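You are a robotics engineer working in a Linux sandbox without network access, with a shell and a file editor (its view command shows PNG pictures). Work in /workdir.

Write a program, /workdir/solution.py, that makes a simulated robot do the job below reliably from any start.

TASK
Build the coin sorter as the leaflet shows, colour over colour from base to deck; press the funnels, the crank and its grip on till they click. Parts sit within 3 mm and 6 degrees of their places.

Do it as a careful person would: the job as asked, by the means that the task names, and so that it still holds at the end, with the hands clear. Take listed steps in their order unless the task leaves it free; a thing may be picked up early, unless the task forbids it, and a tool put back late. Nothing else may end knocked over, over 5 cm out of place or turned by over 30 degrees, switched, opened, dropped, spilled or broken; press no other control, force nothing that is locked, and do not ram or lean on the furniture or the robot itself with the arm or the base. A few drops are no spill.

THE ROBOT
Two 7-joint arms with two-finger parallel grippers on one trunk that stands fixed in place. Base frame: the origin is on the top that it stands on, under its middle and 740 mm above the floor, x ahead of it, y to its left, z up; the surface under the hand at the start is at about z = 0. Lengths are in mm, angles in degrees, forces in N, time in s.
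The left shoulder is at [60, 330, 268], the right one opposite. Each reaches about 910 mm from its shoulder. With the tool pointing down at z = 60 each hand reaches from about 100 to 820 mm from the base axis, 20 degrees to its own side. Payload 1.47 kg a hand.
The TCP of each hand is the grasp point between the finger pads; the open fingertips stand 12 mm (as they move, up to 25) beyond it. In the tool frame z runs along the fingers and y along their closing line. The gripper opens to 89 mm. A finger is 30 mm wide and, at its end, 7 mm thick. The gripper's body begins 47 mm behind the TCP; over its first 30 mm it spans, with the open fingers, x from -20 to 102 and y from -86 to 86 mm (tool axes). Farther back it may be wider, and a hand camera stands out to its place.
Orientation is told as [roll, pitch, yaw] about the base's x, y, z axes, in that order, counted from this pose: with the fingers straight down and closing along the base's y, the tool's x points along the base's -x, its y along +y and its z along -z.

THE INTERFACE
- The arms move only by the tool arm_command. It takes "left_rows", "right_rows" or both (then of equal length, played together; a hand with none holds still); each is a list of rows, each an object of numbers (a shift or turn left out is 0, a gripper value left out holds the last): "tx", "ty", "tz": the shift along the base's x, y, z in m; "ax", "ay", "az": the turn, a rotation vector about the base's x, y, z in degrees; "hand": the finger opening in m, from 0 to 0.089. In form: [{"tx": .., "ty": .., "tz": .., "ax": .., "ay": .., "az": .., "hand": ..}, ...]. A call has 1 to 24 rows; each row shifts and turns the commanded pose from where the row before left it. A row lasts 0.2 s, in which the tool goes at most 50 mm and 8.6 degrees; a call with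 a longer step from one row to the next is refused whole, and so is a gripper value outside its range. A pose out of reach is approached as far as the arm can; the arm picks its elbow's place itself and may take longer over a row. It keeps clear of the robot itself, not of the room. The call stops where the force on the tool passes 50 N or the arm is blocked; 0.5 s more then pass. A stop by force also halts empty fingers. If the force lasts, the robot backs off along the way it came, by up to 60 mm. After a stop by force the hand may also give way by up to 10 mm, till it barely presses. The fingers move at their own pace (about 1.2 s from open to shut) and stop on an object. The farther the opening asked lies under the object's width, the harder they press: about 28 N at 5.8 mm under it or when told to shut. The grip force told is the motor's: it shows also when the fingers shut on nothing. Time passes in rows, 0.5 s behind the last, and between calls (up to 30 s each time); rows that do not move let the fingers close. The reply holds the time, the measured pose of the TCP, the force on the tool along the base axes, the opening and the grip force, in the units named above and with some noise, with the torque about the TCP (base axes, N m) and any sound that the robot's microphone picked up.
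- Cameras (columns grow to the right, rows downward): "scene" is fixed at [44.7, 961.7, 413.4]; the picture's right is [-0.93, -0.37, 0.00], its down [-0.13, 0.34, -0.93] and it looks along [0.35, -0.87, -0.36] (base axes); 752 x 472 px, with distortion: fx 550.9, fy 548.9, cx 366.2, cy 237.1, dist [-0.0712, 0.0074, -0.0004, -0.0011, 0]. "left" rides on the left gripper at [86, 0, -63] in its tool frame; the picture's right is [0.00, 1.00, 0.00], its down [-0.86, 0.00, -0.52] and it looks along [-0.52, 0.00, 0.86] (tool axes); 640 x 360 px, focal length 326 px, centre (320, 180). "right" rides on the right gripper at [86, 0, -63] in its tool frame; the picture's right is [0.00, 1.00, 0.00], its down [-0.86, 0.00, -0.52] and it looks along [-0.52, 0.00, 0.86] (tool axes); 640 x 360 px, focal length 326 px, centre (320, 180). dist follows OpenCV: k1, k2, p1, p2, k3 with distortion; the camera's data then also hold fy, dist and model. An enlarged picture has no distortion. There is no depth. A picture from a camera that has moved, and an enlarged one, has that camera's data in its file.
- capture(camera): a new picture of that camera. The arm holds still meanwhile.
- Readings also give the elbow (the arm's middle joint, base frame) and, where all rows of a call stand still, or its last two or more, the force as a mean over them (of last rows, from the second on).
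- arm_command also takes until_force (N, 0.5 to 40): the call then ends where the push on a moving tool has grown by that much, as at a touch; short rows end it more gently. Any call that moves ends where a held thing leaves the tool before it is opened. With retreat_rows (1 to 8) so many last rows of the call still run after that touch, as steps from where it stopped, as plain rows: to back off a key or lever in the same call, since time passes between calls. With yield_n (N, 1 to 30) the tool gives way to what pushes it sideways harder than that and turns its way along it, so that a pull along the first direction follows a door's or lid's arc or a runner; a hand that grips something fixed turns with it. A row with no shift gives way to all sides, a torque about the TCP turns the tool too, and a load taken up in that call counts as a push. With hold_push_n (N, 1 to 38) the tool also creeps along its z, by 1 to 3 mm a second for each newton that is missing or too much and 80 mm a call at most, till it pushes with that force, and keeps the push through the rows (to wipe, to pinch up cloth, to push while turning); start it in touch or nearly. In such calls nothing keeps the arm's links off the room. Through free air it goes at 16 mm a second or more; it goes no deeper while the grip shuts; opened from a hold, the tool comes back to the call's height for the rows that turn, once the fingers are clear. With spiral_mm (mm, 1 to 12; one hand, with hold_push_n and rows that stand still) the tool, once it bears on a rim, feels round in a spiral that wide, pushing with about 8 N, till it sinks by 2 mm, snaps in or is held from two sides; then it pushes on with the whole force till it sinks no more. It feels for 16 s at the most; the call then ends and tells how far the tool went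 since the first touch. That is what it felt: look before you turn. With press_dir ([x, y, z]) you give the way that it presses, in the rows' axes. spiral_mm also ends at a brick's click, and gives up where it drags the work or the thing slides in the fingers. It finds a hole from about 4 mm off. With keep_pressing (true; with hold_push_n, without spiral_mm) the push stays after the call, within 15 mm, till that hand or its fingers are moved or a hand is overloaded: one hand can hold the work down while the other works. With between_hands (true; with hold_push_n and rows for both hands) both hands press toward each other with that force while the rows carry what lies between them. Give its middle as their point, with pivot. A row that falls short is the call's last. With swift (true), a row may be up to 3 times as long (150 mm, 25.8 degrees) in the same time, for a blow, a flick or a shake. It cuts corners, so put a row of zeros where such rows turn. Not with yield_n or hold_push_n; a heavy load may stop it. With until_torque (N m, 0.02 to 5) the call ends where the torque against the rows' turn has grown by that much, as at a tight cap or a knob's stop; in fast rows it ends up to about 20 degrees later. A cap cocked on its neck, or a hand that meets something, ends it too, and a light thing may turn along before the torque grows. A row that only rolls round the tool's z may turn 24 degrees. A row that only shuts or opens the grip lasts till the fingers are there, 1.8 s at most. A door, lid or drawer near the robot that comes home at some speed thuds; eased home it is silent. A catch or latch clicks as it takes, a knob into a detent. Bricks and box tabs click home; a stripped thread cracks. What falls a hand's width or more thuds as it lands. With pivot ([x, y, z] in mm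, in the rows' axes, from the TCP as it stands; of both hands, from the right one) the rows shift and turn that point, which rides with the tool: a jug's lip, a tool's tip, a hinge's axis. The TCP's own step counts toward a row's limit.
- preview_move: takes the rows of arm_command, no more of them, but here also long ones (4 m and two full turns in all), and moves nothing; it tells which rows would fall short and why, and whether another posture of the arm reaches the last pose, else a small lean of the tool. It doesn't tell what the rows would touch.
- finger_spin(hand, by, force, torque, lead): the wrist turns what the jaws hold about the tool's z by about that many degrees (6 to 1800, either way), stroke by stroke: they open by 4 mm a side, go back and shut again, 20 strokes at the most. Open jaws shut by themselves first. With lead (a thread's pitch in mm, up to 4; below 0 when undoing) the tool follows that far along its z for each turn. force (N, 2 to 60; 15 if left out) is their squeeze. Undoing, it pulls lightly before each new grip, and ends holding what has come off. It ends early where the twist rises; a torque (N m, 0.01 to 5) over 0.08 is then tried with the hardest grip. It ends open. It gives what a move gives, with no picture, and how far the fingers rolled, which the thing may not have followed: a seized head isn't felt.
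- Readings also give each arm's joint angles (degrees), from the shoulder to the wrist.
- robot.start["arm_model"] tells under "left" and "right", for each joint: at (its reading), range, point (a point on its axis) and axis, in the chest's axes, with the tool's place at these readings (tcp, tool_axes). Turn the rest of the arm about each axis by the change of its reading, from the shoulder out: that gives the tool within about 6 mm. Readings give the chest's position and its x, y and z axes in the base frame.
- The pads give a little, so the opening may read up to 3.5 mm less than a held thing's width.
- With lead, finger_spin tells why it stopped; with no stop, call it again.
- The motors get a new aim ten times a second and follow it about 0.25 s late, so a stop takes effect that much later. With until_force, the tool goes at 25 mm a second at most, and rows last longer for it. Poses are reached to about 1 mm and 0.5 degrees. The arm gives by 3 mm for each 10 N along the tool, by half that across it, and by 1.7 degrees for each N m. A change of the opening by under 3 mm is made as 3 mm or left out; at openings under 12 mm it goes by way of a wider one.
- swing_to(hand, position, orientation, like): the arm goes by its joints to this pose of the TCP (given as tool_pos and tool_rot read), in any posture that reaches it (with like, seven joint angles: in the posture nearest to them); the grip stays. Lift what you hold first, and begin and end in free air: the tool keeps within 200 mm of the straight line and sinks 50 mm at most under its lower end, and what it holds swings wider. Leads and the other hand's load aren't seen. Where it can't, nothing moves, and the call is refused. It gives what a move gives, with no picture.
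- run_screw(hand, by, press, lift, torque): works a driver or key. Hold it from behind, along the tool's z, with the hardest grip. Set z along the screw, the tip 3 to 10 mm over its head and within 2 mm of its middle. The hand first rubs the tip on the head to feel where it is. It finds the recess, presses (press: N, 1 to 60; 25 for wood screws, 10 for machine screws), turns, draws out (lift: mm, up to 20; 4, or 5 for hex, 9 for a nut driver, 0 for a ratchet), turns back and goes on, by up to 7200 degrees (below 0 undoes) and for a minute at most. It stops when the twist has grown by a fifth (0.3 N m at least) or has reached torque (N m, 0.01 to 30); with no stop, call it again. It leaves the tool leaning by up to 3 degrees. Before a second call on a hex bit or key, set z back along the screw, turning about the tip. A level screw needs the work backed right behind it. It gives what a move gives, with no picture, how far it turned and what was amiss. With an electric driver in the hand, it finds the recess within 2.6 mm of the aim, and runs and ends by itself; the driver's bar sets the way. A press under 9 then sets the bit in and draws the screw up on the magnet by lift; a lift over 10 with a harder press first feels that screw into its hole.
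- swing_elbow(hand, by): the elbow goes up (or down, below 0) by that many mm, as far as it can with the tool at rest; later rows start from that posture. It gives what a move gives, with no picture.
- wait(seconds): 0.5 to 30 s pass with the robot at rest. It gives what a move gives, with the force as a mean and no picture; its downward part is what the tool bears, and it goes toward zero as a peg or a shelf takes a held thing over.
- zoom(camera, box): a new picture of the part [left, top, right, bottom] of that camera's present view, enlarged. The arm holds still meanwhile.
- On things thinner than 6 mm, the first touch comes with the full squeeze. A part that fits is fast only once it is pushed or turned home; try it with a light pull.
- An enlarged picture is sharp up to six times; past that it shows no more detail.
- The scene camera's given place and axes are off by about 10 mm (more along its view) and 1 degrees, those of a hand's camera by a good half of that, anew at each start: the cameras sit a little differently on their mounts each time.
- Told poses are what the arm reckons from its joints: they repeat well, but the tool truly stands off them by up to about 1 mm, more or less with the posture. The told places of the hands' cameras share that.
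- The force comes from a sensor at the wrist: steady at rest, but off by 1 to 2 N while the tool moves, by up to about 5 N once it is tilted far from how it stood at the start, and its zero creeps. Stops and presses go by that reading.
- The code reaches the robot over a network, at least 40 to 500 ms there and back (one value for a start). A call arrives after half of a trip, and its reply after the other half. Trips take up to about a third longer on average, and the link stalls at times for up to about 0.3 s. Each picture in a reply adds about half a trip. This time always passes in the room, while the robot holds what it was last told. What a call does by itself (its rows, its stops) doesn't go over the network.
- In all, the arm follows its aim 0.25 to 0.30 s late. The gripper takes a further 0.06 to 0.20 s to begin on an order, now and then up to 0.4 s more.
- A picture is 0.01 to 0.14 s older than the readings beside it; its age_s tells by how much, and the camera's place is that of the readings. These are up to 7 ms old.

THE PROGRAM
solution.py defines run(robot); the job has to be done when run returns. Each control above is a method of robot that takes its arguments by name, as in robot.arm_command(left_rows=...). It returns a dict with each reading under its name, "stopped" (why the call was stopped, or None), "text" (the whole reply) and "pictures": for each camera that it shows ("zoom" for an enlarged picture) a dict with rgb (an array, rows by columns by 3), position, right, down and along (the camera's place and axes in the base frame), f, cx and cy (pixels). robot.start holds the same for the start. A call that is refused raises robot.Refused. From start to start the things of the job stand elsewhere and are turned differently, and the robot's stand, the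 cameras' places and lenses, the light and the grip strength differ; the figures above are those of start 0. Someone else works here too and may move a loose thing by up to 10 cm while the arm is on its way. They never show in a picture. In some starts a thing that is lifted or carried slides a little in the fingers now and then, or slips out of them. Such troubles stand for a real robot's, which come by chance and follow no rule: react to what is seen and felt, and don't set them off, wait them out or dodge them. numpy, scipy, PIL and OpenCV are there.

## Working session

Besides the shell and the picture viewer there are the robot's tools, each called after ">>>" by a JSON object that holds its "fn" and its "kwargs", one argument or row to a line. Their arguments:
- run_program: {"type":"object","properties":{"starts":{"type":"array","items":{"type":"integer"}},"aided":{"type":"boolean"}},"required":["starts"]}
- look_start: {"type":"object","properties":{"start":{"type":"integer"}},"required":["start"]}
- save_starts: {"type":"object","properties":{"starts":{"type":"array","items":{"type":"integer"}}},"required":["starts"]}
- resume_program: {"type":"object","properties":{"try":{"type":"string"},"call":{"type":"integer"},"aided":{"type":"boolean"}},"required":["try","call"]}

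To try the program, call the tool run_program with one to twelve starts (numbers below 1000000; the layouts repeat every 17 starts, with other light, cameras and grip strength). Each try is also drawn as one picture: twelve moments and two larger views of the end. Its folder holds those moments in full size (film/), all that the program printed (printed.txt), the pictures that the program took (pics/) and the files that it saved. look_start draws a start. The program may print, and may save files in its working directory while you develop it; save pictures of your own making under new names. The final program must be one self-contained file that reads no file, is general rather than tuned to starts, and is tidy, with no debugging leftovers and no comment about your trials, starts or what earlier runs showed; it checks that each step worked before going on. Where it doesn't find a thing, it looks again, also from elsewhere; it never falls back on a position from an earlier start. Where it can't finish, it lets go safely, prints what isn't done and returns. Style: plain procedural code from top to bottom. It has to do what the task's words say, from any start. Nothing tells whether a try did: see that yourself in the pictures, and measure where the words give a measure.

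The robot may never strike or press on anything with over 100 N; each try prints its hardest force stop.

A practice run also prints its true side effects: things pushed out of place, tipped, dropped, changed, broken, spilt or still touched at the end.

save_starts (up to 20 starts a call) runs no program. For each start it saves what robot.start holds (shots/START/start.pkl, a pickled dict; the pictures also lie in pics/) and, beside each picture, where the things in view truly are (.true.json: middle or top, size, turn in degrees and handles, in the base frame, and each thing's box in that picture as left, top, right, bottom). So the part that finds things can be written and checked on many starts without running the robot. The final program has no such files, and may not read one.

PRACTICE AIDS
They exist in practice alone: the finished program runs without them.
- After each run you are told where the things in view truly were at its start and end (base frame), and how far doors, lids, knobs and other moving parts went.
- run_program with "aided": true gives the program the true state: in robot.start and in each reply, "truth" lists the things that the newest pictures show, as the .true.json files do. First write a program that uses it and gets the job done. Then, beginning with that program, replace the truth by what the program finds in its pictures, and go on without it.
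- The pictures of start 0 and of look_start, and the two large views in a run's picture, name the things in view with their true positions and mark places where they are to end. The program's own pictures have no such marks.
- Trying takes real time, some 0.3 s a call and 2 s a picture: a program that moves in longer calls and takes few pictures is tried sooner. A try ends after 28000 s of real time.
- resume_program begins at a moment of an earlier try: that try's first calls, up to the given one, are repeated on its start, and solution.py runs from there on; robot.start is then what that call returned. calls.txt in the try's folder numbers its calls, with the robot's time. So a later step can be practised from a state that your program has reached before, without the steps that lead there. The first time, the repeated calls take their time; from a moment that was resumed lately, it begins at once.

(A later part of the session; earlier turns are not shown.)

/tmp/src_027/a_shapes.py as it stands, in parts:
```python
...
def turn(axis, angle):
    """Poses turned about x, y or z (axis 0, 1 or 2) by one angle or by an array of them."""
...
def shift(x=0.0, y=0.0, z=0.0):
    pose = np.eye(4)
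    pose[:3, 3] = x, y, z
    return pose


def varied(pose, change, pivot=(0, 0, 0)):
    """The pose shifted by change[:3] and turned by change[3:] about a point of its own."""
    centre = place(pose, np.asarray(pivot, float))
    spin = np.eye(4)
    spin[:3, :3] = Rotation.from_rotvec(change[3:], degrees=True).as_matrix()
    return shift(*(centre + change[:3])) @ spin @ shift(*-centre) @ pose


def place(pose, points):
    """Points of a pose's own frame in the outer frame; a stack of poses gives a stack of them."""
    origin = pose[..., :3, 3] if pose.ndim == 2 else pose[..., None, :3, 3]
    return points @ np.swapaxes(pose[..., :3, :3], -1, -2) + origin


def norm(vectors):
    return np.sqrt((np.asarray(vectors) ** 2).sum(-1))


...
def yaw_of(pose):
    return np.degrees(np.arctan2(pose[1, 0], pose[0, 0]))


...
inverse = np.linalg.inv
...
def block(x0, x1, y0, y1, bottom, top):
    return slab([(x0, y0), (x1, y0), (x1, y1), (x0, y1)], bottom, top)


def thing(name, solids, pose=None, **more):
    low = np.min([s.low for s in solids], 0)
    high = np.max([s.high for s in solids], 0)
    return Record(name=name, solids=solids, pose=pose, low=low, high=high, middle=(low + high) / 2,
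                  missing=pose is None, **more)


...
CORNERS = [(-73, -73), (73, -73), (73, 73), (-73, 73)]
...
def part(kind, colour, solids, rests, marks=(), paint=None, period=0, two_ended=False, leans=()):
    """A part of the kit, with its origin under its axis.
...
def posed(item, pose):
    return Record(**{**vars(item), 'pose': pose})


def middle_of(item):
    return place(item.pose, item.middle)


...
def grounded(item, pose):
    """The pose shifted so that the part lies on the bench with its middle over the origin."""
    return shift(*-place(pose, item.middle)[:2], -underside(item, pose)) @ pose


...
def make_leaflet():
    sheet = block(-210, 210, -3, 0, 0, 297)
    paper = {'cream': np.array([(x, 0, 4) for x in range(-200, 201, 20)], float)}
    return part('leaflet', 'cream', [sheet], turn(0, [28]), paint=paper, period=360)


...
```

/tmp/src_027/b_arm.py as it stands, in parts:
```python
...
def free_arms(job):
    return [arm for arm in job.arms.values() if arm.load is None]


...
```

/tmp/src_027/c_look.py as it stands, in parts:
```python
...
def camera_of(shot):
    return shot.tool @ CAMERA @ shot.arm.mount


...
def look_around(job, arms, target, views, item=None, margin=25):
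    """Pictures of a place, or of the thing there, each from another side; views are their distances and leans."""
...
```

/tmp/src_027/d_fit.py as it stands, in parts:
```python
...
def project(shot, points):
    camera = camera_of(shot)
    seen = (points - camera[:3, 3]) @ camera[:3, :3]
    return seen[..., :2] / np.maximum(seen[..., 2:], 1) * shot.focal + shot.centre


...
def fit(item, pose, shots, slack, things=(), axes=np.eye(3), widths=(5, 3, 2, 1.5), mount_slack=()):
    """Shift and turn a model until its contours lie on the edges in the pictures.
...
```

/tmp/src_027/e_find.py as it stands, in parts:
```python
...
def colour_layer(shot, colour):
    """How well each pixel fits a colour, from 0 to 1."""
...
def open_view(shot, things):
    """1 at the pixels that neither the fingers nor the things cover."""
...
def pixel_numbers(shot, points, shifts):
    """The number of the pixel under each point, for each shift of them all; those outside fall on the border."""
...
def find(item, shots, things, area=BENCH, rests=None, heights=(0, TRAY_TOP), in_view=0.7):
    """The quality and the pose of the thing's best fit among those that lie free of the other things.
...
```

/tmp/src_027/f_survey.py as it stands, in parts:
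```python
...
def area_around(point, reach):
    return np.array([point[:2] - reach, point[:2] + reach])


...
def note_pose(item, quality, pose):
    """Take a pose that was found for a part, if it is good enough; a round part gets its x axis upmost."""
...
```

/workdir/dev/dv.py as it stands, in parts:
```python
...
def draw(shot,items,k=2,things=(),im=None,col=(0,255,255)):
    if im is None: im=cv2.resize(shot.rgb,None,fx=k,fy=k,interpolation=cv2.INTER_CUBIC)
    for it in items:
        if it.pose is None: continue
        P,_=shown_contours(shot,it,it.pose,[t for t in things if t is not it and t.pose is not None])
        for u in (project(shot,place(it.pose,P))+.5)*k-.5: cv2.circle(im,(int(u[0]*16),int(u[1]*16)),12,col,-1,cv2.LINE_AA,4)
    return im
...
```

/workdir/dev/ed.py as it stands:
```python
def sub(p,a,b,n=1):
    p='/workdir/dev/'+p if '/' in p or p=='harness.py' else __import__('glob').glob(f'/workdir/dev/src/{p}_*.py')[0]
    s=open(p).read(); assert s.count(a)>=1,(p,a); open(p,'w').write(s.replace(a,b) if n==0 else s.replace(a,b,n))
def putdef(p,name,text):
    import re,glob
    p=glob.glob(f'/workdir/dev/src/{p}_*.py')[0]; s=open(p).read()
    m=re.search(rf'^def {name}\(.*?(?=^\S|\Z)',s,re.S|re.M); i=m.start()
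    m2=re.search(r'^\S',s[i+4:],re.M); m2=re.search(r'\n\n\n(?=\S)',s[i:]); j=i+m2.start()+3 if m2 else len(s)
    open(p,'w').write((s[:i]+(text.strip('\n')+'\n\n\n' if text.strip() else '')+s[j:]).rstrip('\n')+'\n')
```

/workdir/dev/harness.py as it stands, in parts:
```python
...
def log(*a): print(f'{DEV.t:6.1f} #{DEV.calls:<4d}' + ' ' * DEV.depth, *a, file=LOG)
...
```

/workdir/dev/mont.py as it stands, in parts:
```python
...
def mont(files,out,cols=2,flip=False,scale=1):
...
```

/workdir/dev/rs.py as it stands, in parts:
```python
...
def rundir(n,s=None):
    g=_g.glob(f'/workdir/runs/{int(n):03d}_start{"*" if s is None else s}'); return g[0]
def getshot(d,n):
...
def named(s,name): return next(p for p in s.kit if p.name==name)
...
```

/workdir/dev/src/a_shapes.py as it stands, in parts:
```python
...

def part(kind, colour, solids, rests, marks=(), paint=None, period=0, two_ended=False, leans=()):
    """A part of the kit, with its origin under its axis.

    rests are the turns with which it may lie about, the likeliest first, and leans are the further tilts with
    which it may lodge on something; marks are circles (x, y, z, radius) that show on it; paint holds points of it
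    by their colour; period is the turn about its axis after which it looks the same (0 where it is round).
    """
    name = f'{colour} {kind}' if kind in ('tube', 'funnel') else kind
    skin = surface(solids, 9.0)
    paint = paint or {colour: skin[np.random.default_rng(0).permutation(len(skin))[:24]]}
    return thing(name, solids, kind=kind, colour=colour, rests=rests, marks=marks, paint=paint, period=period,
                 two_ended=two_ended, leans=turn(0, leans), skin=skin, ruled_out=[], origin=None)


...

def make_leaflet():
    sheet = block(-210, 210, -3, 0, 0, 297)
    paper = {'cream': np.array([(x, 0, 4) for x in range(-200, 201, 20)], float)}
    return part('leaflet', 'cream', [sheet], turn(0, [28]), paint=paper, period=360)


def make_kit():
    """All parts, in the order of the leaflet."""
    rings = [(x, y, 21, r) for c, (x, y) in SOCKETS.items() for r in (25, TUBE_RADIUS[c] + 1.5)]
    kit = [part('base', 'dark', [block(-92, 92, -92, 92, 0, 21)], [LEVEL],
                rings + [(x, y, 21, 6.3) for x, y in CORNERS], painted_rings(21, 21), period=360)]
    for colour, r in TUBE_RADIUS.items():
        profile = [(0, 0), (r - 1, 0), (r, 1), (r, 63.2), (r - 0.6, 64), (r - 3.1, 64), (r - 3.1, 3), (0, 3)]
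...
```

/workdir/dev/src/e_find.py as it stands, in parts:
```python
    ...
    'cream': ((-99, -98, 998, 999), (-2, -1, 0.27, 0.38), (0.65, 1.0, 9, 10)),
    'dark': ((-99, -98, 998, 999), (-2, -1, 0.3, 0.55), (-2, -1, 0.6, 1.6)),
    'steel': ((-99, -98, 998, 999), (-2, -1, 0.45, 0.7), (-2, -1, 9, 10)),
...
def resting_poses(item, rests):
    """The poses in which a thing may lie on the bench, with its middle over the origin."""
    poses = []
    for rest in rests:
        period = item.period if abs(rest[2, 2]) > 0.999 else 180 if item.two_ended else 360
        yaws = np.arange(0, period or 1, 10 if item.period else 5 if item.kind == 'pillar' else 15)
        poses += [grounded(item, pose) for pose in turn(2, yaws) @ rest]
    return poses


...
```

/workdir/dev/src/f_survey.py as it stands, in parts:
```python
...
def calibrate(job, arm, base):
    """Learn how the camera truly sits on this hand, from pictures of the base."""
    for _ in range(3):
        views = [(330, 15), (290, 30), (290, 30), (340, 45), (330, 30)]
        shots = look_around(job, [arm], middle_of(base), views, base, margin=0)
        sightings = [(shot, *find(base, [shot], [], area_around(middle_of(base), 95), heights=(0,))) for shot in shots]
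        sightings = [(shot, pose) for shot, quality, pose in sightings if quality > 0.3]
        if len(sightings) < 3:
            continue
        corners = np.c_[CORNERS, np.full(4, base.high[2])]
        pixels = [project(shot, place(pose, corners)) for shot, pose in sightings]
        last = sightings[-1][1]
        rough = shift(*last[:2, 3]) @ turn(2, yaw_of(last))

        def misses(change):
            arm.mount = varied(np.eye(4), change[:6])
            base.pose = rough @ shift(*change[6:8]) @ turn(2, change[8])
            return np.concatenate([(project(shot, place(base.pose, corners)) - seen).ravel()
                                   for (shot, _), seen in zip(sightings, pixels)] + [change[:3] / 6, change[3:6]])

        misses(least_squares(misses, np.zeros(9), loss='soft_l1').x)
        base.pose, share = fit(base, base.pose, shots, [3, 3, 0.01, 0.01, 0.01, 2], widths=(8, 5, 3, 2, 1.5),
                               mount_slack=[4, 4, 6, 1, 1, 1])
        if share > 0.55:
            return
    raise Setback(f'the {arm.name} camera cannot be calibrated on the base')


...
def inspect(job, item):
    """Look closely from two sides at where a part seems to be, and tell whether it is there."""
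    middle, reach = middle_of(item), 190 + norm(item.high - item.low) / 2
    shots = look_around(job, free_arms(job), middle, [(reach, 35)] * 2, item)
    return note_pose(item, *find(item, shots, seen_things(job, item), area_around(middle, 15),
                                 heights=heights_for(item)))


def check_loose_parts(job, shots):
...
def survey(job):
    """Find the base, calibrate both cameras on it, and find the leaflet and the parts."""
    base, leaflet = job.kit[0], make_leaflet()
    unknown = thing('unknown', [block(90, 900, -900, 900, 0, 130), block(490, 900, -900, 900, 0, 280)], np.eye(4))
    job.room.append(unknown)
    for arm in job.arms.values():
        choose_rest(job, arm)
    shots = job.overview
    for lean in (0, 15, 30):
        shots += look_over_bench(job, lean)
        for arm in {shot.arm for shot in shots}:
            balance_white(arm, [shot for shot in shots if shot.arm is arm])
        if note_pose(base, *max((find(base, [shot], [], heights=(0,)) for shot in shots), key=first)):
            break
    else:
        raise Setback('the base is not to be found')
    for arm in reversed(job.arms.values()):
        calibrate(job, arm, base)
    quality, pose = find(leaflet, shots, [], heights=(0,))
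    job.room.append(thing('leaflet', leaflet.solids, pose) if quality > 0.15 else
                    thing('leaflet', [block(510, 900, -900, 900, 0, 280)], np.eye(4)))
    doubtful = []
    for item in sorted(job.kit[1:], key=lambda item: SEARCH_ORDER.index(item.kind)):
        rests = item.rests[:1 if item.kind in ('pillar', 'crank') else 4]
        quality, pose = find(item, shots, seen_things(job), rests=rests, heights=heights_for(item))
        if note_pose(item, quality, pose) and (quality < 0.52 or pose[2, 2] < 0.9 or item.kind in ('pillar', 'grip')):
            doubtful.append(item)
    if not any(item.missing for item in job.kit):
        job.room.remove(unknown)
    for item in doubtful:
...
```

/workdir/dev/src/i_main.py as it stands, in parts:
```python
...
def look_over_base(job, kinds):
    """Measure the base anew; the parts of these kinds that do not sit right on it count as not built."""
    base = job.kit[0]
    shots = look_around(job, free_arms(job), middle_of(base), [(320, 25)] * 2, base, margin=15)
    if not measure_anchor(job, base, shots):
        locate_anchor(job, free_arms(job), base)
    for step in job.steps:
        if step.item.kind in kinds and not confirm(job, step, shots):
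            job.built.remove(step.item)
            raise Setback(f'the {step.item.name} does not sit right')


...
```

```bash
cd /workdir/dev; cat > t39.py <<'P'
from rs import *
import glob,re
G=find.__globals__
def survey_shots(d):
    S=[getshot(d,k) for k in range(1,9)]; cal={}
    for k in range(19,70):
        try: s=getshot(d,k)
        except Exception: break
        cal.setdefault(s.arm.name,s.arm)
        if len(cal)==2: break
    if 'left' not in cal: cal['left']=getshot(d,13).arm
    for s in S: s.arm=cal[s.arm.name]
    return S
if __name__=='__main__':
  for run,st in [(27,342),(27,345),(19,210),(27,343),(27,347),(27,349),(27,353),(17,103),(17,106),(17,112),(18,105),(18,116)][int(sys.argv[1])::2]:
    S=survey_shots(rundir(run,st)); L=make_leaflet(); out=[]
    rp=G['resting_poses']; G['resting_poses']=lambda item,rests:[grounded(item,p) for p in turn(2,range(75,106,5))@item.rests[0]]
    for col in ('cream','steel'):
        L.paint={col:next(iter(L.paint.values()))}; t=time.time()
        q,P=find(L,S,[],np.array([(480,-300),(750,500.)]),heights=(0,)); out.append(f'{q:.2f} {P is not None and P[:3,3].round()} {P is not None and round(yaw_of(P))} {P is not None and P[:3,2].round(2)} {time.time()-t:.0f}s')
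    print(st%17,st,*out,flush=True)
P
OMP_NUM_THREADS=1 python t39.py 0 & OMP_NUM_THREADS=1 python t39.py 1; wait
```

```text
2 342 0.40 [569. 173.  -3.] 93 [0.47 0.02 0.88] 1s 0.36 [521. 485.  -0.] 91 [0.47 0.01 0.88] 1s
5 345 0.11 [429. 259.   0.] 93 [0.47 0.03 0.88] 1s 0.25 [514. 333.   5.] 89 [ 0.47 -0.01  0.88] 1s
6 210 0.63 [570. 219.  -2.] 93 [0.47 0.02 0.88] 1s 0.64 [563. 219.   5.] 93 [0.53 0.03 0.85] 1s
3 343 0.58 [503.  86.   3.] 92 [0.51 0.01 0.86] 1s 0.54 [498.  84.   3.] 91 [ 0.49 -0.    0.87] 1s
7 347 0.62 [564.  -2.   8.] 89 [ 0.6  -0.01  0.8 ] 1s 0.62 [564.  -2.   8.] 89 [ 0.6  -0.01  0.8 ] 0s
13 353 0.61 [523. 105.   4.] 90 [ 0.47 -0.    0.88] 1s 0.61 [523. 105.   4.] 90 [ 0.47 -0.    0.88] 0s
9 349 0.16 [656.  60.   0.] 99 [0.46 0.07 0.88] 1s 0.44 [563. 217.  -3.] 92 [0.47 0.01 0.88] 0s
4 106 0.67 [574. 147.  -1.] 88 [0.51 0.   0.86] 1s 0.29 [520. 479.   5.] 91 [0.47 0.01 0.88] 1s
1 103 0.45 [559.  86.  -3.] 89 [ 0.5  -0.01  0.87] 1s 0.47 [559.  86.  -3.] 89 [ 0.5  -0.01  0.87] 1s
3 105 0.55 [500.  83.   6.] 91 [0.47 0.   0.88] 1s 0.55 [500.  83.   6.] 91 [0.47 0.   0.88] 1s
10 112 0.70 [550. 218.  -1.] 89 [ 0.47 -0.01  0.88] 1s 0.71 [548. 219.   5.] 88 [ 0.51 -0.02  0.86] 1s
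14 116 0.61 [558. 147.   1.] 91 [0.47 0.01 0.88] 1s 0.61 [558. 147.   1.] 91 [0.47 0.01 0.88] 0s
```

```bash
cd /workdir/dev; cat > t40.py <<'P'
from t39 import *
ims=[]
for run,st,P in ((27,345,shift(564,-2,5)@turn(2,90)),(27,349,shift(558,212,5)@turn(2,90))):
    S=survey_shots(rundir(run,st)); L=make_leaflet(); L.pose=P@L.rests[0]; L.missing=False
    for k in (0,1,4,5):
        ims.append(cv2.resize(draw(S[k],[L],things=[]),(320,180),interpolation=cv2.INTER_AREA))
mont(ims,'/tmp/v.png',4)
P
OMP_NUM_THREADS=1 python t40.py
```

```text
(no output)
```

View /tmp/v.png

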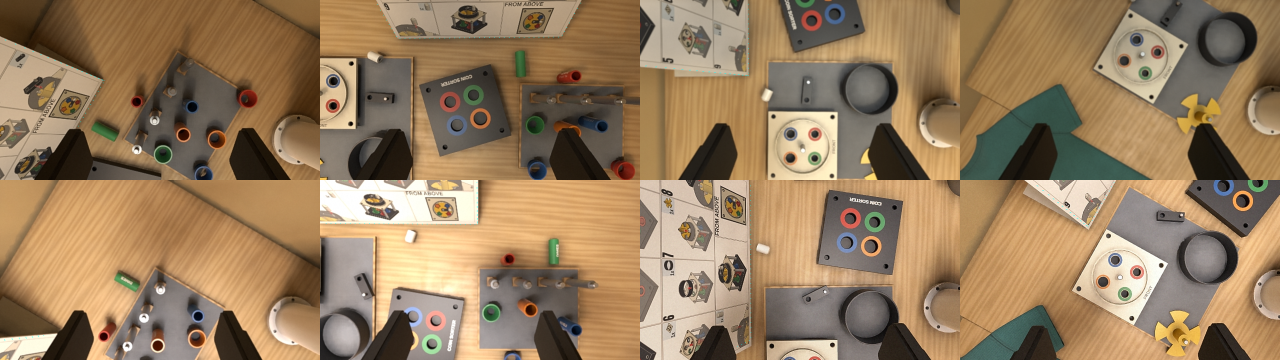

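```bash
cd /workdir/dev; python - <<'P'
from ed import *
putdef('a','make_leaflet','''
def make_leaflet():
    """The leaflet leans back and faces the robot; it is known by the paper within its edges and the wood without."""
    def border(gap):
        return np.array([(x, 0, -gap) for x in range(-200, 201, 40)]
                        + [(side * (210 + gap), 0, z) for side in (-1, 1) for z in range(10, 71, 12)], float)

    lean = turn(0, 28)
    wood = border(12) * (1, 1, 0) + place(inverse(lean), np.array([0, 14.0, 0]))
    return part('leaflet', 'paper', [block(-210, 210, -3, 0, 0, 297)], [lean], period=360,
                paint={'paper': border(-12), 'wood': wood}, yaws=range(75, 106, 3))
''')
sub('a',"two_ended=False, leans=()):","two_ended=False, leans=(), yaws=None):")
sub('a',"""    by their colour; period is the turn about its axis after which it looks the same (0 where it is round).
""","""    by their colour; period is the turn about its axis after which it looks the same (0 where it is round);
    yaws are the ways in which it may point, if they are known.
""")
sub('a',"leans=turn(0, leans), skin","leans=turn(0, leans), yaws=yaws, skin")
sub('e',"        yaws = np.arange(0, period or 1, 10 if","        yaws = item.yaws or np.arange(0, period or 1, 10 if")
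sub('e',"""    'dark': (""","""    'paper': ((-99, -98, 998, 999), (-2, -1, 0.3, 0.4), (0.35, 0.55, 9, 10)),
    'dark': (""")
P
cat > t41.py <<'P'
from t39 import *
REF={0:(548,100),1:(556,83),2:(569,173),3:(499,83),4:(571,148),5:(564,-2),6:(563,219),7:(564,-2),8:(556,148),9:(558,212),10:(547,220),11:(555,113),12:(564,131),13:(523,104),14:(557,146),15:(555,163),16:(558,120)}
R=[tuple(map(int,re.search(r'(\d+)_start(\d+)',d).groups())) for d in sorted(glob.glob('/workdir/runs/01[789]_*')+glob.glob('/workdir/runs/027_*'))]
out=[]
for run,st in R[int(sys.argv[1])::2]:
    try: S=survey_shots(rundir(run,st))
    except Exception: continue
    L=make_leaflet(); q,P=find(L,S,[],np.array([(480,-300),(750,500.)]),heights=(0,))
    e=P[:2,3]-REF[st%17]; out.append(f'{st}:{q:.2f}'+(f' BAD {e.round()} {P[:3,2].round(2)}' if norm(e)>6 or abs(P[2,2]-.88)>.03 else ''))
print(*out,sep='; ')
P
OMP_NUM_THREADS=1 python t41.py 0 & OMP_NUM_THREADS=1 python t41.py 1; wait
```

```text
102:0.50; 106:0.47; 108:0.67; 110:0.64 BAD [-0. -3.] [ 0.56 -0.    0.83]; 112:0.49 BAD [ 6. -2.] [ 0.47 -0.02  0.88]; 102:0.69; 107:0.83; 110:0.72; 113:0.73; 115:0.62; 117:0.69; 204:0.74; 207:0.72; 209:0.81 BAD [ 0. -0.] [0.53 0.01 0.85]; 212:0.61; 214:0.66; 217:0.65; 340:0.73; 342:0.48; 345:0.14 BAD [-116.  512.] [ 0.46 -0.13  0.88]; 347:0.62 BAD [-0. -0.] [ 0.6  -0.01  0.8 ]; 350:0.65; 354:0.70
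103:0.43; 107:0.69 BAD [-1.  0.] [0.57 0.   0.82]; 109:0.81; 111:0.64; 113:0.55; 105:0.55; 109:0.77; 111:0.59; 114:0.64; 116:0.61; 118:0.77; 205:0.68; 208:0.72; 210:0.49; 213:0.64; 215:0.74; 218:0.74; 341:0.54; 343:0.54; 346:0.77; 349:0.32 BAD [  1. 277.] [ 0.47 -0.    0.88]; 353:0.61; 355:0.76
```

```bash
cd /workdir/dev; python - <<'P'
from ed import *
putdef('a','make_leaflet','''
def make_leaflet():
    return part('leaflet', 'paper', [block(-210, 210, -3, 0, 0, 297)], [shift(z=4) @ turn(0, 28)])
''')
sub('a',"two_ended=False, leans=(), yaws=None):","two_ended=False, leans=()):")
sub('a',"""    by their colour; period is the turn about its axis after which it looks the same (0 where it is round);
    yaws are the ways in which it may point, if they are known.
""","""    by their colour; period is the turn about its axis after which it looks the same (0 where it is round).
""")
sub('a',"leans=turn(0, leans), yaws=yaws, skin","leans=turn(0, leans), skin")
sub('e',"        yaws = item.yaws or np.arange(0, period or 1, 10 if","        yaws = np.arange(0, period or 1, 10 if")
s=open('src/e_find.py').read()
s+='''

def find_leaflet(shots):
    """The leaflet, which leans back at the far side of the bench; it is known by paper ending along its edges."""
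    def border(gap):
        return np.array([(x, 0, -gap) for x in range(-200, 201, 25)]
                        + [(side * (210 + gap), 0, z) for side in (-1, 1) for z in range(10, 131, 12)], float)

    leaflet, guessed = make_leaflet(), []
    shifts = np.mgrid[440:660:5, -250:450:5, 0:1].reshape(3, -1).T
    views = [(shot, open_view(shot, []).ravel(), colour_layer(shot, 'paper').ravel()) for shot in shots]
    for pose in turn(2, range(75, 106, 2)) @ leaflet.rests[0]:
        scores = 0
        for shot, mask, paper in views:
            inner, outer = (pixel_numbers(shot, place(pose, border(gap)), shifts) for gap in (-6, 8))
            scores += ((paper[inner] - paper[outer]) * mask[inner] * mask[outer]).sum(1)
        guessed.append((scores.max(), shift(*shifts[scores.argmax()]) @ pose))
    leaflet.pose, share = fit(leaflet, max(guessed, key=first)[1], shots, [5, 5, 1, 0.3, 0.3, 2], widths=(6, 4, 3, 2))
    leaflet.missing = share < 0.3
    return leaflet
'''
open('src/e_find.py','w').write(s)
P
sed -i 's/L=make_leaflet(); q,P=find.*/L=find_leaflet(S); P=L.pose; q=fit(L,P,S,[.01]*6)[1]/' t41.py
OMP_NUM_THREADS=1 python t41.py 0 & OMP_NUM_THREADS=1 python t41.py 1; wait
```

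```text
102:0.56; 106:0.56; 108:0.76; 110:0.62; 112:0.76; 102:0.82; 107:0.85; 110:0.83; 113:0.83; 115:0.71; 117:0.79; 204:0.85; 207:0.78; 209:0.81; 212:0.68; 214:0.77; 217:0.73; 340:0.84; 342:0.64 BAD [-9. -5.] [0.47 0.02 0.88]; 345:0.68; 347:0.59; 350:0.73; 354:0.79
103:0.67; 107:0.66; 109:0.90; 111:0.63; 113:0.53; 105:0.64; 109:0.88; 111:0.68; 114:0.71; 116:0.71; 118:0.89; 205:0.80; 208:0.81; 210:0.69; 213:0.72; 215:0.85; 218:0.87; 341:0.60; 343:0.58; 346:0.87; 349:0.40 BAD [ 2. 11.] [0.47 0.   0.88]; 353:0.74; 355:0.87
```

```bash
cd /workdir/dev; python - <<'P'
from ed import *
sub('f',"""    quality, pose = find(leaflet, shots, [], heights=(0,))
    job.room.append(thing('leaflet', leaflet.solids, pose) if quality > 0.15 else
                    thing('leaflet', [block(510, 900, -900, 900, 0, 280)], np.eye(4)))
""","""    leaflet = find_leaflet(shots)
    job.room.append(thing('leaflet', [block(530, 900, -900, 900, 0, 280)], np.eye(4)) if leaflet.missing else leaflet)
""")
sub('f',"    base, leaflet = job.kit[0], make_leaflet()\n","    base = job.kit[0]\n")
P
cat > t42.py <<'P'
from rs import *
d=rundir(27,342); S=[getshot(d,k) for k in range(14,19)]; arm=S[0].arm
for s in S: s.arm=arm
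base=S[0].kit[0]; L=base.pose.copy(); print(arm.name,arm.mount[:3,3],yaw_of(L))
for s in S:
    q,P=find(base,[s],[],area_around(middle_of(base),95),heights=(0,)); c=camera_of(s); print(f'{q:.2f}',P[:3,3].round(1),round(yaw_of(P),1),P[:3,2].round(2),'cam',c[:3,3].round(),c[:3,2].round(2))
F=getshot(d,19); arm.mount=next(getshot(d,k).arm.mount for k in range(19,33) if getshot(d,k).arm.name=='right'); P=F.kit[0].pose
print(Rotation.from_matrix(arm.mount[:3,:3]).as_rotvec(degrees=True),[round(fit(base,P,[s],[.01]*6,widths=(2,1.5))[1],2) for s in S])
ims=[cv2.resize(draw(s,[posed(base,P)],things=[]),(426,240),interpolation=cv2.INTER_AREA) for s in S]; mont(ims,'/tmp/v.png',3)
arm.mount=np.eye(4)
for k in range(3):
    Q,q=fit(base,L,S,[1,1,.01,.01,.01,.5],widths=(14,12,10,8,5,3,2,1.5),mount_slack=[6,6,6,1,1,1]); print(round(q,2),Q[:3,3],yaw_of(Q),arm.mount[:3,3],Rotation.from_matrix(arm.mount[:3,:3]).as_rotvec(degrees=True))
P
OMP_NUM_THREADS=1 python t42.py
```

```text
right [0. 0. 0.] -81.81197110827874
0.84 [348.  142.4  -1.3] -81.9 [0. 0. 1.] cam [258. 145. 330.] [ 0.26 -0.   -0.97]
0.82 [339.5 140.3  -0.4] -82.0 [ 0. -0.  1.] cam [415. 271. 262.] [-0.25 -0.43 -0.87]
0.81 [342.  149.6  -0.8] -81.8 [-0.  0.  1.] cam [415.  20. 262.] [-0.25  0.44 -0.87]
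0.77 [346.  149.6   0.2] -81.9 [-0.  0.  1.] cam [223. -63. 251.] [ 0.35  0.61 -0.71]
0.73 [347.3 144.7   2.3] -81.9 [0. 0. 1.] cam [109. 146. 244.] [ 0.71  0.   -0.71]
[-0.27 -1.31  2.13] [np.float64(0.39), np.float64(0.82), np.float64(0.81), np.float64(0.74), np.float64(0.59)]
0.66 [343.19 144.35   0.  ] -83.05975089377223 [ 4.98 -5.59 -3.02] [-0.27 -0.73  1.03]
0.67 [343.23 144.34   0.  ] -83.28369331367657 [ 5.8  -5.68 -2.96] [-0.28 -0.88  1.22]
0.67 [343.23 144.35   0.  ] -83.32542887510486 [ 5.88 -5.7  -2.95] [-0.29 -0.9   1.26]
```

View /tmp/v.png

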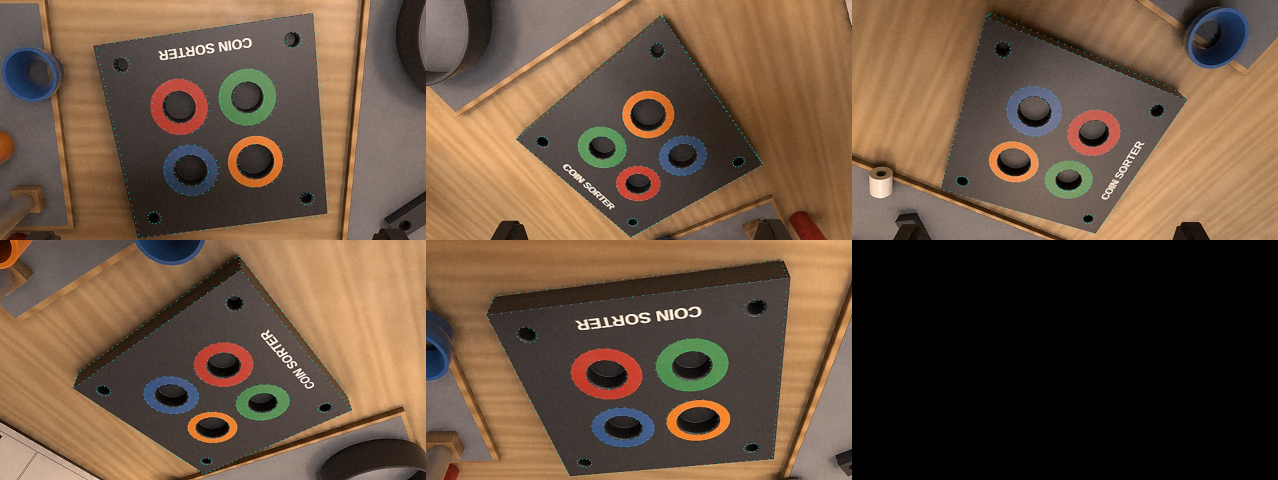

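```bash
cd /workdir/dev; cat > t43.py <<'P'
from rs import *
def cal(arm,base,shots,pri,ms,by):
    arm.mount=np.eye(4); sightings=SI[arm.name]
    corners = np.c_[CORNERS, np.full(4, base.high[2])]
    pixels = [project(shot, place(pose, corners)) for shot, pose in sightings]
    last = sightings[-1][1]; rough = shift(*last[:2, 3]) @ turn(2, yaw_of(last))
    def misses(change):
        arm.mount = varied(np.eye(4), change[:6]); base.pose = rough @ shift(*change[6:8]) @ turn(2, change[8])
        return np.concatenate([(project(shot, place(base.pose, corners)) - seen).ravel() for (shot, _), seen in zip(sightings, pixels)] + [change[:6]/pri])
    misses(least_squares(misses, np.zeros(9), loss='soft_l1').x)
    base.pose, share = fit(base, base.pose, shots, [3, 3, 0.01, 0.01, 0.01, by], widths=(8, 5, 3, 2, 1.5), mount_slack=ms)
    return share
V=[([6,6,6,1,1,1],[4,4,6,1,1,1],2),([6,6,6,1,1,.05],[4,4,6,1,1,.02],2),([2,2,2,.2,.2,.1],[1,1,1,.1,.1,.05],1),([3,3,3,.1,.1,.03],[2,2,2,.03,.03,.02],1)]
for st in [340,341,342,343,345,346,347,349,350,353,354,355][int(sys.argv[1])::2]:
    d=rundir(27,st); A={}; SH={}; SI={}
    for k0 in (9,14):
        S=[getshot(d,k) for k in range(k0,k0+5)]; arm=S[0].arm; arm.mount=np.eye(4)
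        for s in S: s.arm=arm
        base=S[0].kit[0]; A[arm.name]=arm; SH[arm.name]=S
        SI[arm.name]=[(s,P) for s in S for q,P in [find(base,[s],[],area_around(middle_of(base),95),heights=(0,))] if q>.3]
    O=[getshot(d,k) for k in range(1,9)]
    for s in O: s.arm=A[s.arm.name]
    K=[p for p in getshot(d,32).kit if p.pose is not None]; out=[]
    for v in V:
        r=[]
        for n in ('left','right'): sh=cal(A[n],base,SH[n],*v); r.append((sh,base.pose.copy()))
        q=np.mean([fit(p,p.pose,O,[4,4,3,.05,.05,3],[o for o in K if o is not p])[1] for p in K])
        out.append(f'[{r[0][0]:.2f} {r[1][0]:.2f} dy {(yaw_of(r[0][1])-yaw_of(r[1][1])+180)%360-180:.1f} Q {q:.3f}]')
    print(st,*out,flush=True)
P
OMP_NUM_THREADS=1 python t43.py 0 & OMP_NUM_THREADS=1 python t43.py 1; wait
```

```text
340 [0.75 0.70 dy 0.1 Q 0.638] [0.75 0.70 dy -0.3 Q 0.668] [0.75 0.70 dy -0.3 Q 0.673] [0.75 0.69 dy -0.3 Q 0.667]
341 [0.69 0.76 dy 0.1 Q 0.673] [0.68 0.76 dy -1.0 Q 0.605] [0.68 0.75 dy -0.8 Q 0.612] [0.68 0.73 dy -0.9 Q 0.599]
342 [0.77 0.68 dy 2.6 Q 0.545] [0.76 0.64 dy -0.2 Q 0.710] [0.76 0.63 dy -0.3 Q 0.715] [0.76 0.63 dy -0.4 Q 0.708]
343 [0.82 0.64 dy -0.2 Q 0.619] [0.82 0.64 dy -0.3 Q 0.601] [0.82 0.62 dy -0.1 Q 0.572] [0.82 0.60 dy -0.1 Q 0.552]
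345 [0.64 0.75 dy 0.2 Q 0.641] [0.64 0.75 dy -0.1 Q 0.678] [0.64 0.74 dy -0.1 Q 0.688] [0.63 0.73 dy -0.1 Q 0.683]
346 [0.70 0.75 dy -0.7 Q 0.643] [0.70 0.75 dy -1.0 Q 0.653] [0.69 0.74 dy -0.8 Q 0.649] [0.67 0.73 dy -0.7 Q 0.638]
347 [0.75 0.73 dy 1.2 Q 0.537] [0.72 0.73 dy -0.2 Q 0.566] [0.73 0.72 dy -0.2 Q 0.601] [0.72 0.69 dy -0.3 Q 0.618]
349 [0.83 0.72 dy 0.6 Q 0.623] [0.83 0.72 dy 0.9 Q 0.594] [0.81 0.71 dy 0.7 Q 0.599] [0.79 0.71 dy 0.7 Q 0.591]
350 [0.83 0.82 dy -0.2 Q 0.588] [0.83 0.82 dy -0.2 Q 0.684] [0.83 0.82 dy -0.3 Q 0.700] [0.82 0.80 dy -0.3 Q 0.705]
353 [0.66 0.70 dy 0.1 Q 0.576] [0.66 0.70 dy -0.7 Q 0.542] [0.66 0.70 dy -0.9 Q 0.535] [0.65 0.70 dy -0.9 Q 0.531]
354 [0.66 0.74 dy -0.8 Q 0.549] [0.66 0.74 dy -0.5 Q 0.599] [0.66 0.74 dy -0.4 Q 0.599] [0.64 0.73 dy -0.3 Q 0.592]
355 [0.80 0.82 dy -0.1 Q 0.723] [0.80 0.82 dy 0.5 Q 0.683] [0.79 0.82 dy 0.4 Q 0.678] [0.77 0.82 dy 0.4 Q 0.671]
```

```bash
cd /workdir/dev; python - <<'P'
s=open('t43.py').read()
s=s.replace("""    K=[p for""","""    for n in A:
        A[n].mount=np.eye(4)
        X=[(s,P) for s in O if s.arm.name==n for q,P in [find(base,[s],[],area_around(middle_of(base),95),heights=(0,))] if q>.3]
        SI[n]=X+SI[n]; SH[n]=[s for s,_ in SI[n]]; print(len(X),end=' ')
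    K=[p for""")
s=s.replace("([6,6,6,1,1,.05],[4,4,6,1,1,.02],2),([2,2,2,.2,.2,.1],[1,1,1,.1,.1,.05],1),([3,3,3,.1,.1,.03],[2,2,2,.03,.03,.02],1)]","([2,2,2,.2,.2,.2],[1,1,1,.1,.1,.1],1),([2,2,2,.2,.2,.2],[2,2,2,.2,.2,.2],1)]")
open('t44.py','w').write(s)
P
OMP_NUM_THREADS=1 python t44.py 0 > /tmp/a & OMP_NUM_THREADS=1 python t44.py 1 > /tmp/b; wait; cat /tmp/a /tmp/b | sort -k3
```

```text
2 2 340 [0.76 0.74 dy -0.0 Q 0.682] [0.76 0.73 dy -0.1 Q 0.682] [0.76 0.74 dy -0.0 Q 0.683]
1 2 341 [0.69 0.79 dy -0.1 Q 0.682] [0.69 0.79 dy -0.3 Q 0.675] [0.69 0.79 dy -0.2 Q 0.680]
3 2 342 [0.77 0.68 dy -0.1 Q 0.739] [0.77 0.68 dy -0.1 Q 0.737] [0.77 0.68 dy -0.1 Q 0.737]
2 1 343 [0.82 0.67 dy -0.0 Q 0.639] [0.82 0.67 dy 0.1 Q 0.631] [0.82 0.67 dy 0.1 Q 0.633]
2 2 345 [0.66 0.77 dy 0.0 Q 0.693] [0.66 0.77 dy 0.1 Q 0.699] [0.66 0.77 dy 0.1 Q 0.697]
1 1 346 [0.72 0.77 dy -0.1 Q 0.716] [0.70 0.76 dy -0.3 Q 0.693] [0.72 0.77 dy -0.2 Q 0.714]
2 1 347 [0.75 0.75 dy 0.2 Q 0.669] [0.75 0.75 dy 0.3 Q 0.657] [0.75 0.75 dy 0.2 Q 0.669]
3 2 349 [0.83 0.74 dy 0.0 Q 0.676] [0.83 0.74 dy 0.1 Q 0.668] [0.83 0.74 dy 0.1 Q 0.673]
2 2 350 [0.83 0.83 dy -0.0 Q 0.740] [0.83 0.83 dy -0.1 Q 0.746] [0.83 0.83 dy -0.1 Q 0.743]
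2 2 353 [0.68 0.72 dy -0.0 Q 0.632] [0.68 0.71 dy -0.2 Q 0.627] [0.68 0.72 dy -0.1 Q 0.633]
2 2 354 [0.69 0.74 dy -0.1 Q 0.656] [0.69 0.73 dy -0.0 Q 0.652] [0.69 0.73 dy -0.1 Q 0.654]
3 2 355 [0.81 0.83 dy 0.1 Q 0.738] [0.81 0.83 dy 0.1 Q 0.740] [0.81 0.83 dy 0.1 Q 0.739]
```

```bash
cd /workdir/dev; python - <<'P'
from ed import *
sub('f','''    """Learn how the camera truly sits on this hand, from pictures of the base."""
''','''    """Learn how the camera truly sits on this hand, from pictures of the base.

    Those of the whole bench count too: only where the base is off the middle do they show the camera's roll.
    """
''')
sub('f','''        shots = look_around(job, [arm], middle_of(base), views, base, margin=0)
''','''        shots = [shot for shot in job.overview if shot.arm is arm]
        shots += look_around(job, [arm], middle_of(base), views, base, margin=0)
''')
sub('f','''        if len(sightings) < 3:
            continue
''','''        sightings = [(shot, pose) for shot, pose in sightings if norm((pose - sightings[-1][1])[:3, 3]) < 25]
        if len(sightings) < 4:
            continue
''')
sub('f','''        base.pose, share = fit(base, base.pose, shots, [3, 3, 0.01, 0.01, 0.01, 2], widths=(8, 5, 3, 2, 1.5),
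                               mount_slack=[4, 4, 6, 1, 1, 1])''','''        base.pose, share = fit(base, base.pose, list(map(first, sightings)), [3, 3, 0.01, 0.01, 0.01, 2],
                               widths=(8, 5, 3, 2, 1.5), mount_slack=[4, 4, 6, 1, 1, 1])''')
sub('f','''    shots = look_around(job, free_arms(job), middle, [(reach, 35)] * 2, item)
    return note_pose(''','''    try:
        shots = look_around(job, free_arms(job), middle, [(reach, 35)] * 2, item)
    except Setback:
        return note_pose(item, 0, None)
    return note_pose(''')
P
cd ../runs; grep -n "do_step crank" 027_start350/log.txt | head -2;  awk '/do_step star/{f=1} f{print; n++} n>46{exit}' 027_start350/log.txt | cut -c1-200 | grep -v "| arm_command" | sed -n '1,40p'
```

```text
289:1157.5 #767  > do_step crank
390:1373.3 #976  do_step crank !! the crank does not go in
1112.6 #732  > do_step star wheel
1112.6 #732   plan_transfer star wheel = plan left c39 tool <[257.6 510.2  60.2] z[   0    0 -100] a90.4> q[-38. -38.  -5. 161.  -4.  56.  51.]  
1119.5 #738   follow star wheel shot99 = True q0.81 <[258.2 510.4   8.3] z[  0   0 100] a-89.5> 
1123.9 #741   follow star wheel shot100 = True q0.81 <[258.3 510.2   8.5] z[  0   0 100] a-89.5> 
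1139.8 #752   carry left = <[287.3 136.7 114.3] z[  0   0 100] a173.8> [ 42. -34.  -2. 150.  -1.  64.  35.] 
1141.7 #755   measure_load shot101 d [-0.  -0.9  0.3] [-0.   0.2 -0.1] share 0.74 fits 12 w 26.1
1141.7 #755   measure_anchor deck = True 0.77 <[286.6 136.9 107.6] z[  0   0 100] a83.8> 
1149.8 #759      bear 6: at [286.6 135.9 160.2] aim [286.8 135.9 160.2] F [-0.5  0.4  0.3] w 26.1
1152.5 #762   push_home <[286.8 135.9 161.3] z[  -1    0 -100] a-6.3> = -1.09 <[286.9 135.7 160.2] z[   0    1 -100] a-6.5> 
1157.5 #767   measure_anchor deck = True 0.71 <[284.7 137.1 107.5] z[  0   0 100] a83.8> 
1157.5 #767   sits_right star wheel (shot102) = True q0.79 off [-0.2 -2.1 -0.3] (2.12,0.21) 
1157.5 #767  > do_step crank
1157.5 #767   plan_transfer crank = plan left c42 tool <[436.9 333.7  36.1] z[   4   -3 -100] a-107.2> q[   7.  -15.   -9.  145.   -1.   48. -108.]  
1164.9 #773   follow crank shot103 = True q0.66 <[439.5 329.9   8.4] z[ -4   3 100] a73.4> 
1170.7 #776   follow crank shot104 = True q0.67 <[439.5 330.8   7.2] z[  0  -1 100] a73.7> 
1181.9 #784   carry left = <[284.7 137.1 158. ] z[  0   0 100] a83.8> [ 44. -35.  -4. 149.  -2.  66. -54.] 
1183.8 #787   measure_load shot105 d [-0.4 -0.7 -0.2] [0.  0.3 0.2] share 0.49 fits 22 w 21.8
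1183.8 #787   measure_anchor star wheel = True 0.78 <[286.8 135.4 113.7] z[  0   0 100] a83.5> 
1189.3 #791      bear 6: at [286.9 137.3 194.2] aim [286.4 137.6 194.2] F [ 0.2 -0.3  0.3] w 21.8
1191.2 #793      bear 12: at [287.1 137.3 194.2] aim [286.4 137.6 192.3] F [-0.6 -1.3  3.7] w 21.8
1193.1 #795      bear 18: at [287.1 136.7 194.3] aim [286.3 137.3 189.4] F [-0.7  1.9  8.2] w 21.8
1194.9 #797      bear 24: at [287.6 136.6 194.2] aim [286.2 137.6 186.5] F [-2.5  2.5 15.3] w 21.8
1196.8 #799      bear 27: at [287.9 136.6 194.2] aim [285.8 138.1 183.5] F [-3.2  2.6 19.1] w 21.8
1198.7 #801      bear 27: at [288.  136.3 194.4] aim [285.2 138.5 180.8] F [-3.3  3.7 24.3] w 21.8
1200.6 #803      bear 27: at [287.8 136.7 194.3] aim [284.7 139.2 179.9] F [-3.9  2.8 25.9] w 21.8
1202.4 #805      bear 27: at [287.5 136.9 194.2] aim [284.  139.6 179.5] F [-1.7  2.7 25. ] w 21.8
1205.1 #808   push_home <[286.4 137.6 184.5] z[   0    1 -100] a-96.4> = 9.65 <[287.6 136.9 194.2] z[   0    1 -100] a-96.3> 
1207.7 #811   measure_load shot106 d [-0.1 -0.1  0. ] [-0.1 -0.1 -0.5] share 0.51 fits 22 w 21.8
1207.7 #811   measure_anchor star wheel = True 0.81 <[287.  135.2 113.6] z[  0   0 100] a83.4> 
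1213.3 #815      bear 6: at [287.1 137.  194.1] aim [286.3 137.5 194.1] F [-0.2  0.3  0.4] w 21.8
1215.2 #817      bear 12: at [287.2 137.  194.1] aim [286.3 137.5 192.2] F [-0.6 -0.7  3.8] w 21.8
1217.0 #819      bear 18: at [287.1 137.  194.1] aim [286.2 137.4 189.4] F [0.  0.9 7.2] w 21.8
1219.2 #821      bear 24: at [287.7 136.3 194.3] aim [286.2 137.5 186.4] F [-2.2  3.4 15.5] w 21.8
1221.0 #823      bear 27: at [288.1 136.3 194.4] aim [285.8 138.1 183.5] F [-2.9  3.6 18.9] w 21.8
1222.9 #825      bear 27: at [288.  136.3 194.3] aim [285.3 138.7 180.8] F [-3.6  4.1 24.2] w 21.8
1224.8 #827      bear 27: at [287.7 136.7 194.2] aim [284.7 139.4 179.8] F [-4.2  3.  25.7] w 21.8
1226.7 #829      bear 27: at [287.7 136.7 194.2] aim [284.  139.9 179.4] F [-4.3  2.8 27.5] w 21.8
1229.3 #832   push_home <[286.3 137.5 184.4] z[   0    0 -100] a-97.0> = 9.77 <[287.3 136.9 194.2] z[   0    1 -100] a-97.1> 
1232.0 #835   measure_load shot107 d [-0.1 -0.  -0. ] [-0.  -0.2 -0.1] share 0.51 fits 22 w 21.8
1232.0 #835   measure_anchor star wheel = True 0.81 <[287.  135.5 113.5] z[  0   0 100] a83.4> 
```

```bash
cd /workdir/dev; cat > t45.py <<'P'
from rs import *
d=rundir(27,350); ims=[]
for n in (104,105,106):
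    s=getshot(d,n); it=named(s,'crank'); K=[it]
    im=draw(s,K,things=[]); ims.append(cv2.resize(im,(640,360),interpolation=cv2.INTER_AREA))
d=rundir(27,354); 
import re
n=int(re.findall(r'measure_load shot(\d+)',open(d+'/log.txt').read())[-2]); s=getshot(d,n); ims.append(cv2.resize(draw(s,[named(s,'crank')],things=[]),(640,360),interpolation=cv2.INTER_AREA))
mont(ims,'/tmp/v.png',2)
P
OMP_NUM_THREADS=1 python t45.py; cd ../runs; for d in 027_* 018_*; do awk '/> do_step crank/{f=1} f&&/measure_load/{print $(NF-4); exit}' $d/log.txt; done | tr '\n' ' '; grep -A200 "> do_step crank" 027_start350/log.txt | grep push_home | cut -c14-60,75-135 | head -9
```

```text
0.79 0.66 0.86 0.76 0.72 0.75 0.49 0.75 0.73 0.86 0.87 0.82 0.93 0.75 0.79 0.85 0.74 0.77 0.82 0.82 0.67  push_home <[286.4 137.6 184.5] z[   0    1 -10.65 <[287.6 136.9 194.2] z[   0    1 -100] a-96.3> 
 push_home <[286.3 137.5 184.4] z[   0    0 -10.77 <[287.3 136.9 194.2] z[   0    1 -100] a-97.1> 
 push_home <[286.5 139.  184.4] z[   0    0 -10.73 <[287.4 138.5 194.1] z[   0    0 -100] a-97.1> 
 push_home <[286.5 136.2 184.4] z[   0    0 -10.54 <[287.  135.2 193.9] z[   0    0 -100] a-97.1> 
 push_home <[285.  137.3 184.4] z[   0    0 -10.49 <[285.8 136.5 194. ] z[   0    0 -100] a-97.1> 
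 push_home <[287.8 136.8 184.6] z[   0    0 -10.20 <[288.3 136.4 193.8] z[   0    0 -100] a-97.1> 
 push_home <[286.9 139.6 184.8] z[   0   -1 -10.42 <[287.7 138.9 194.2] z[   0    0 -100] a-97.1> 
 push_home <[286.3 133.7 184.8] z[   0   -1 -10.31 <[286.7 133.2 194.1] z[   0   -1 -100] a-97.1> 
 push_home <[286.7 137.5 184.6] z[   0    1 -100.02 <[287.5 137.4 194.7] z[  -1    1 -100] a-96.4> 
```

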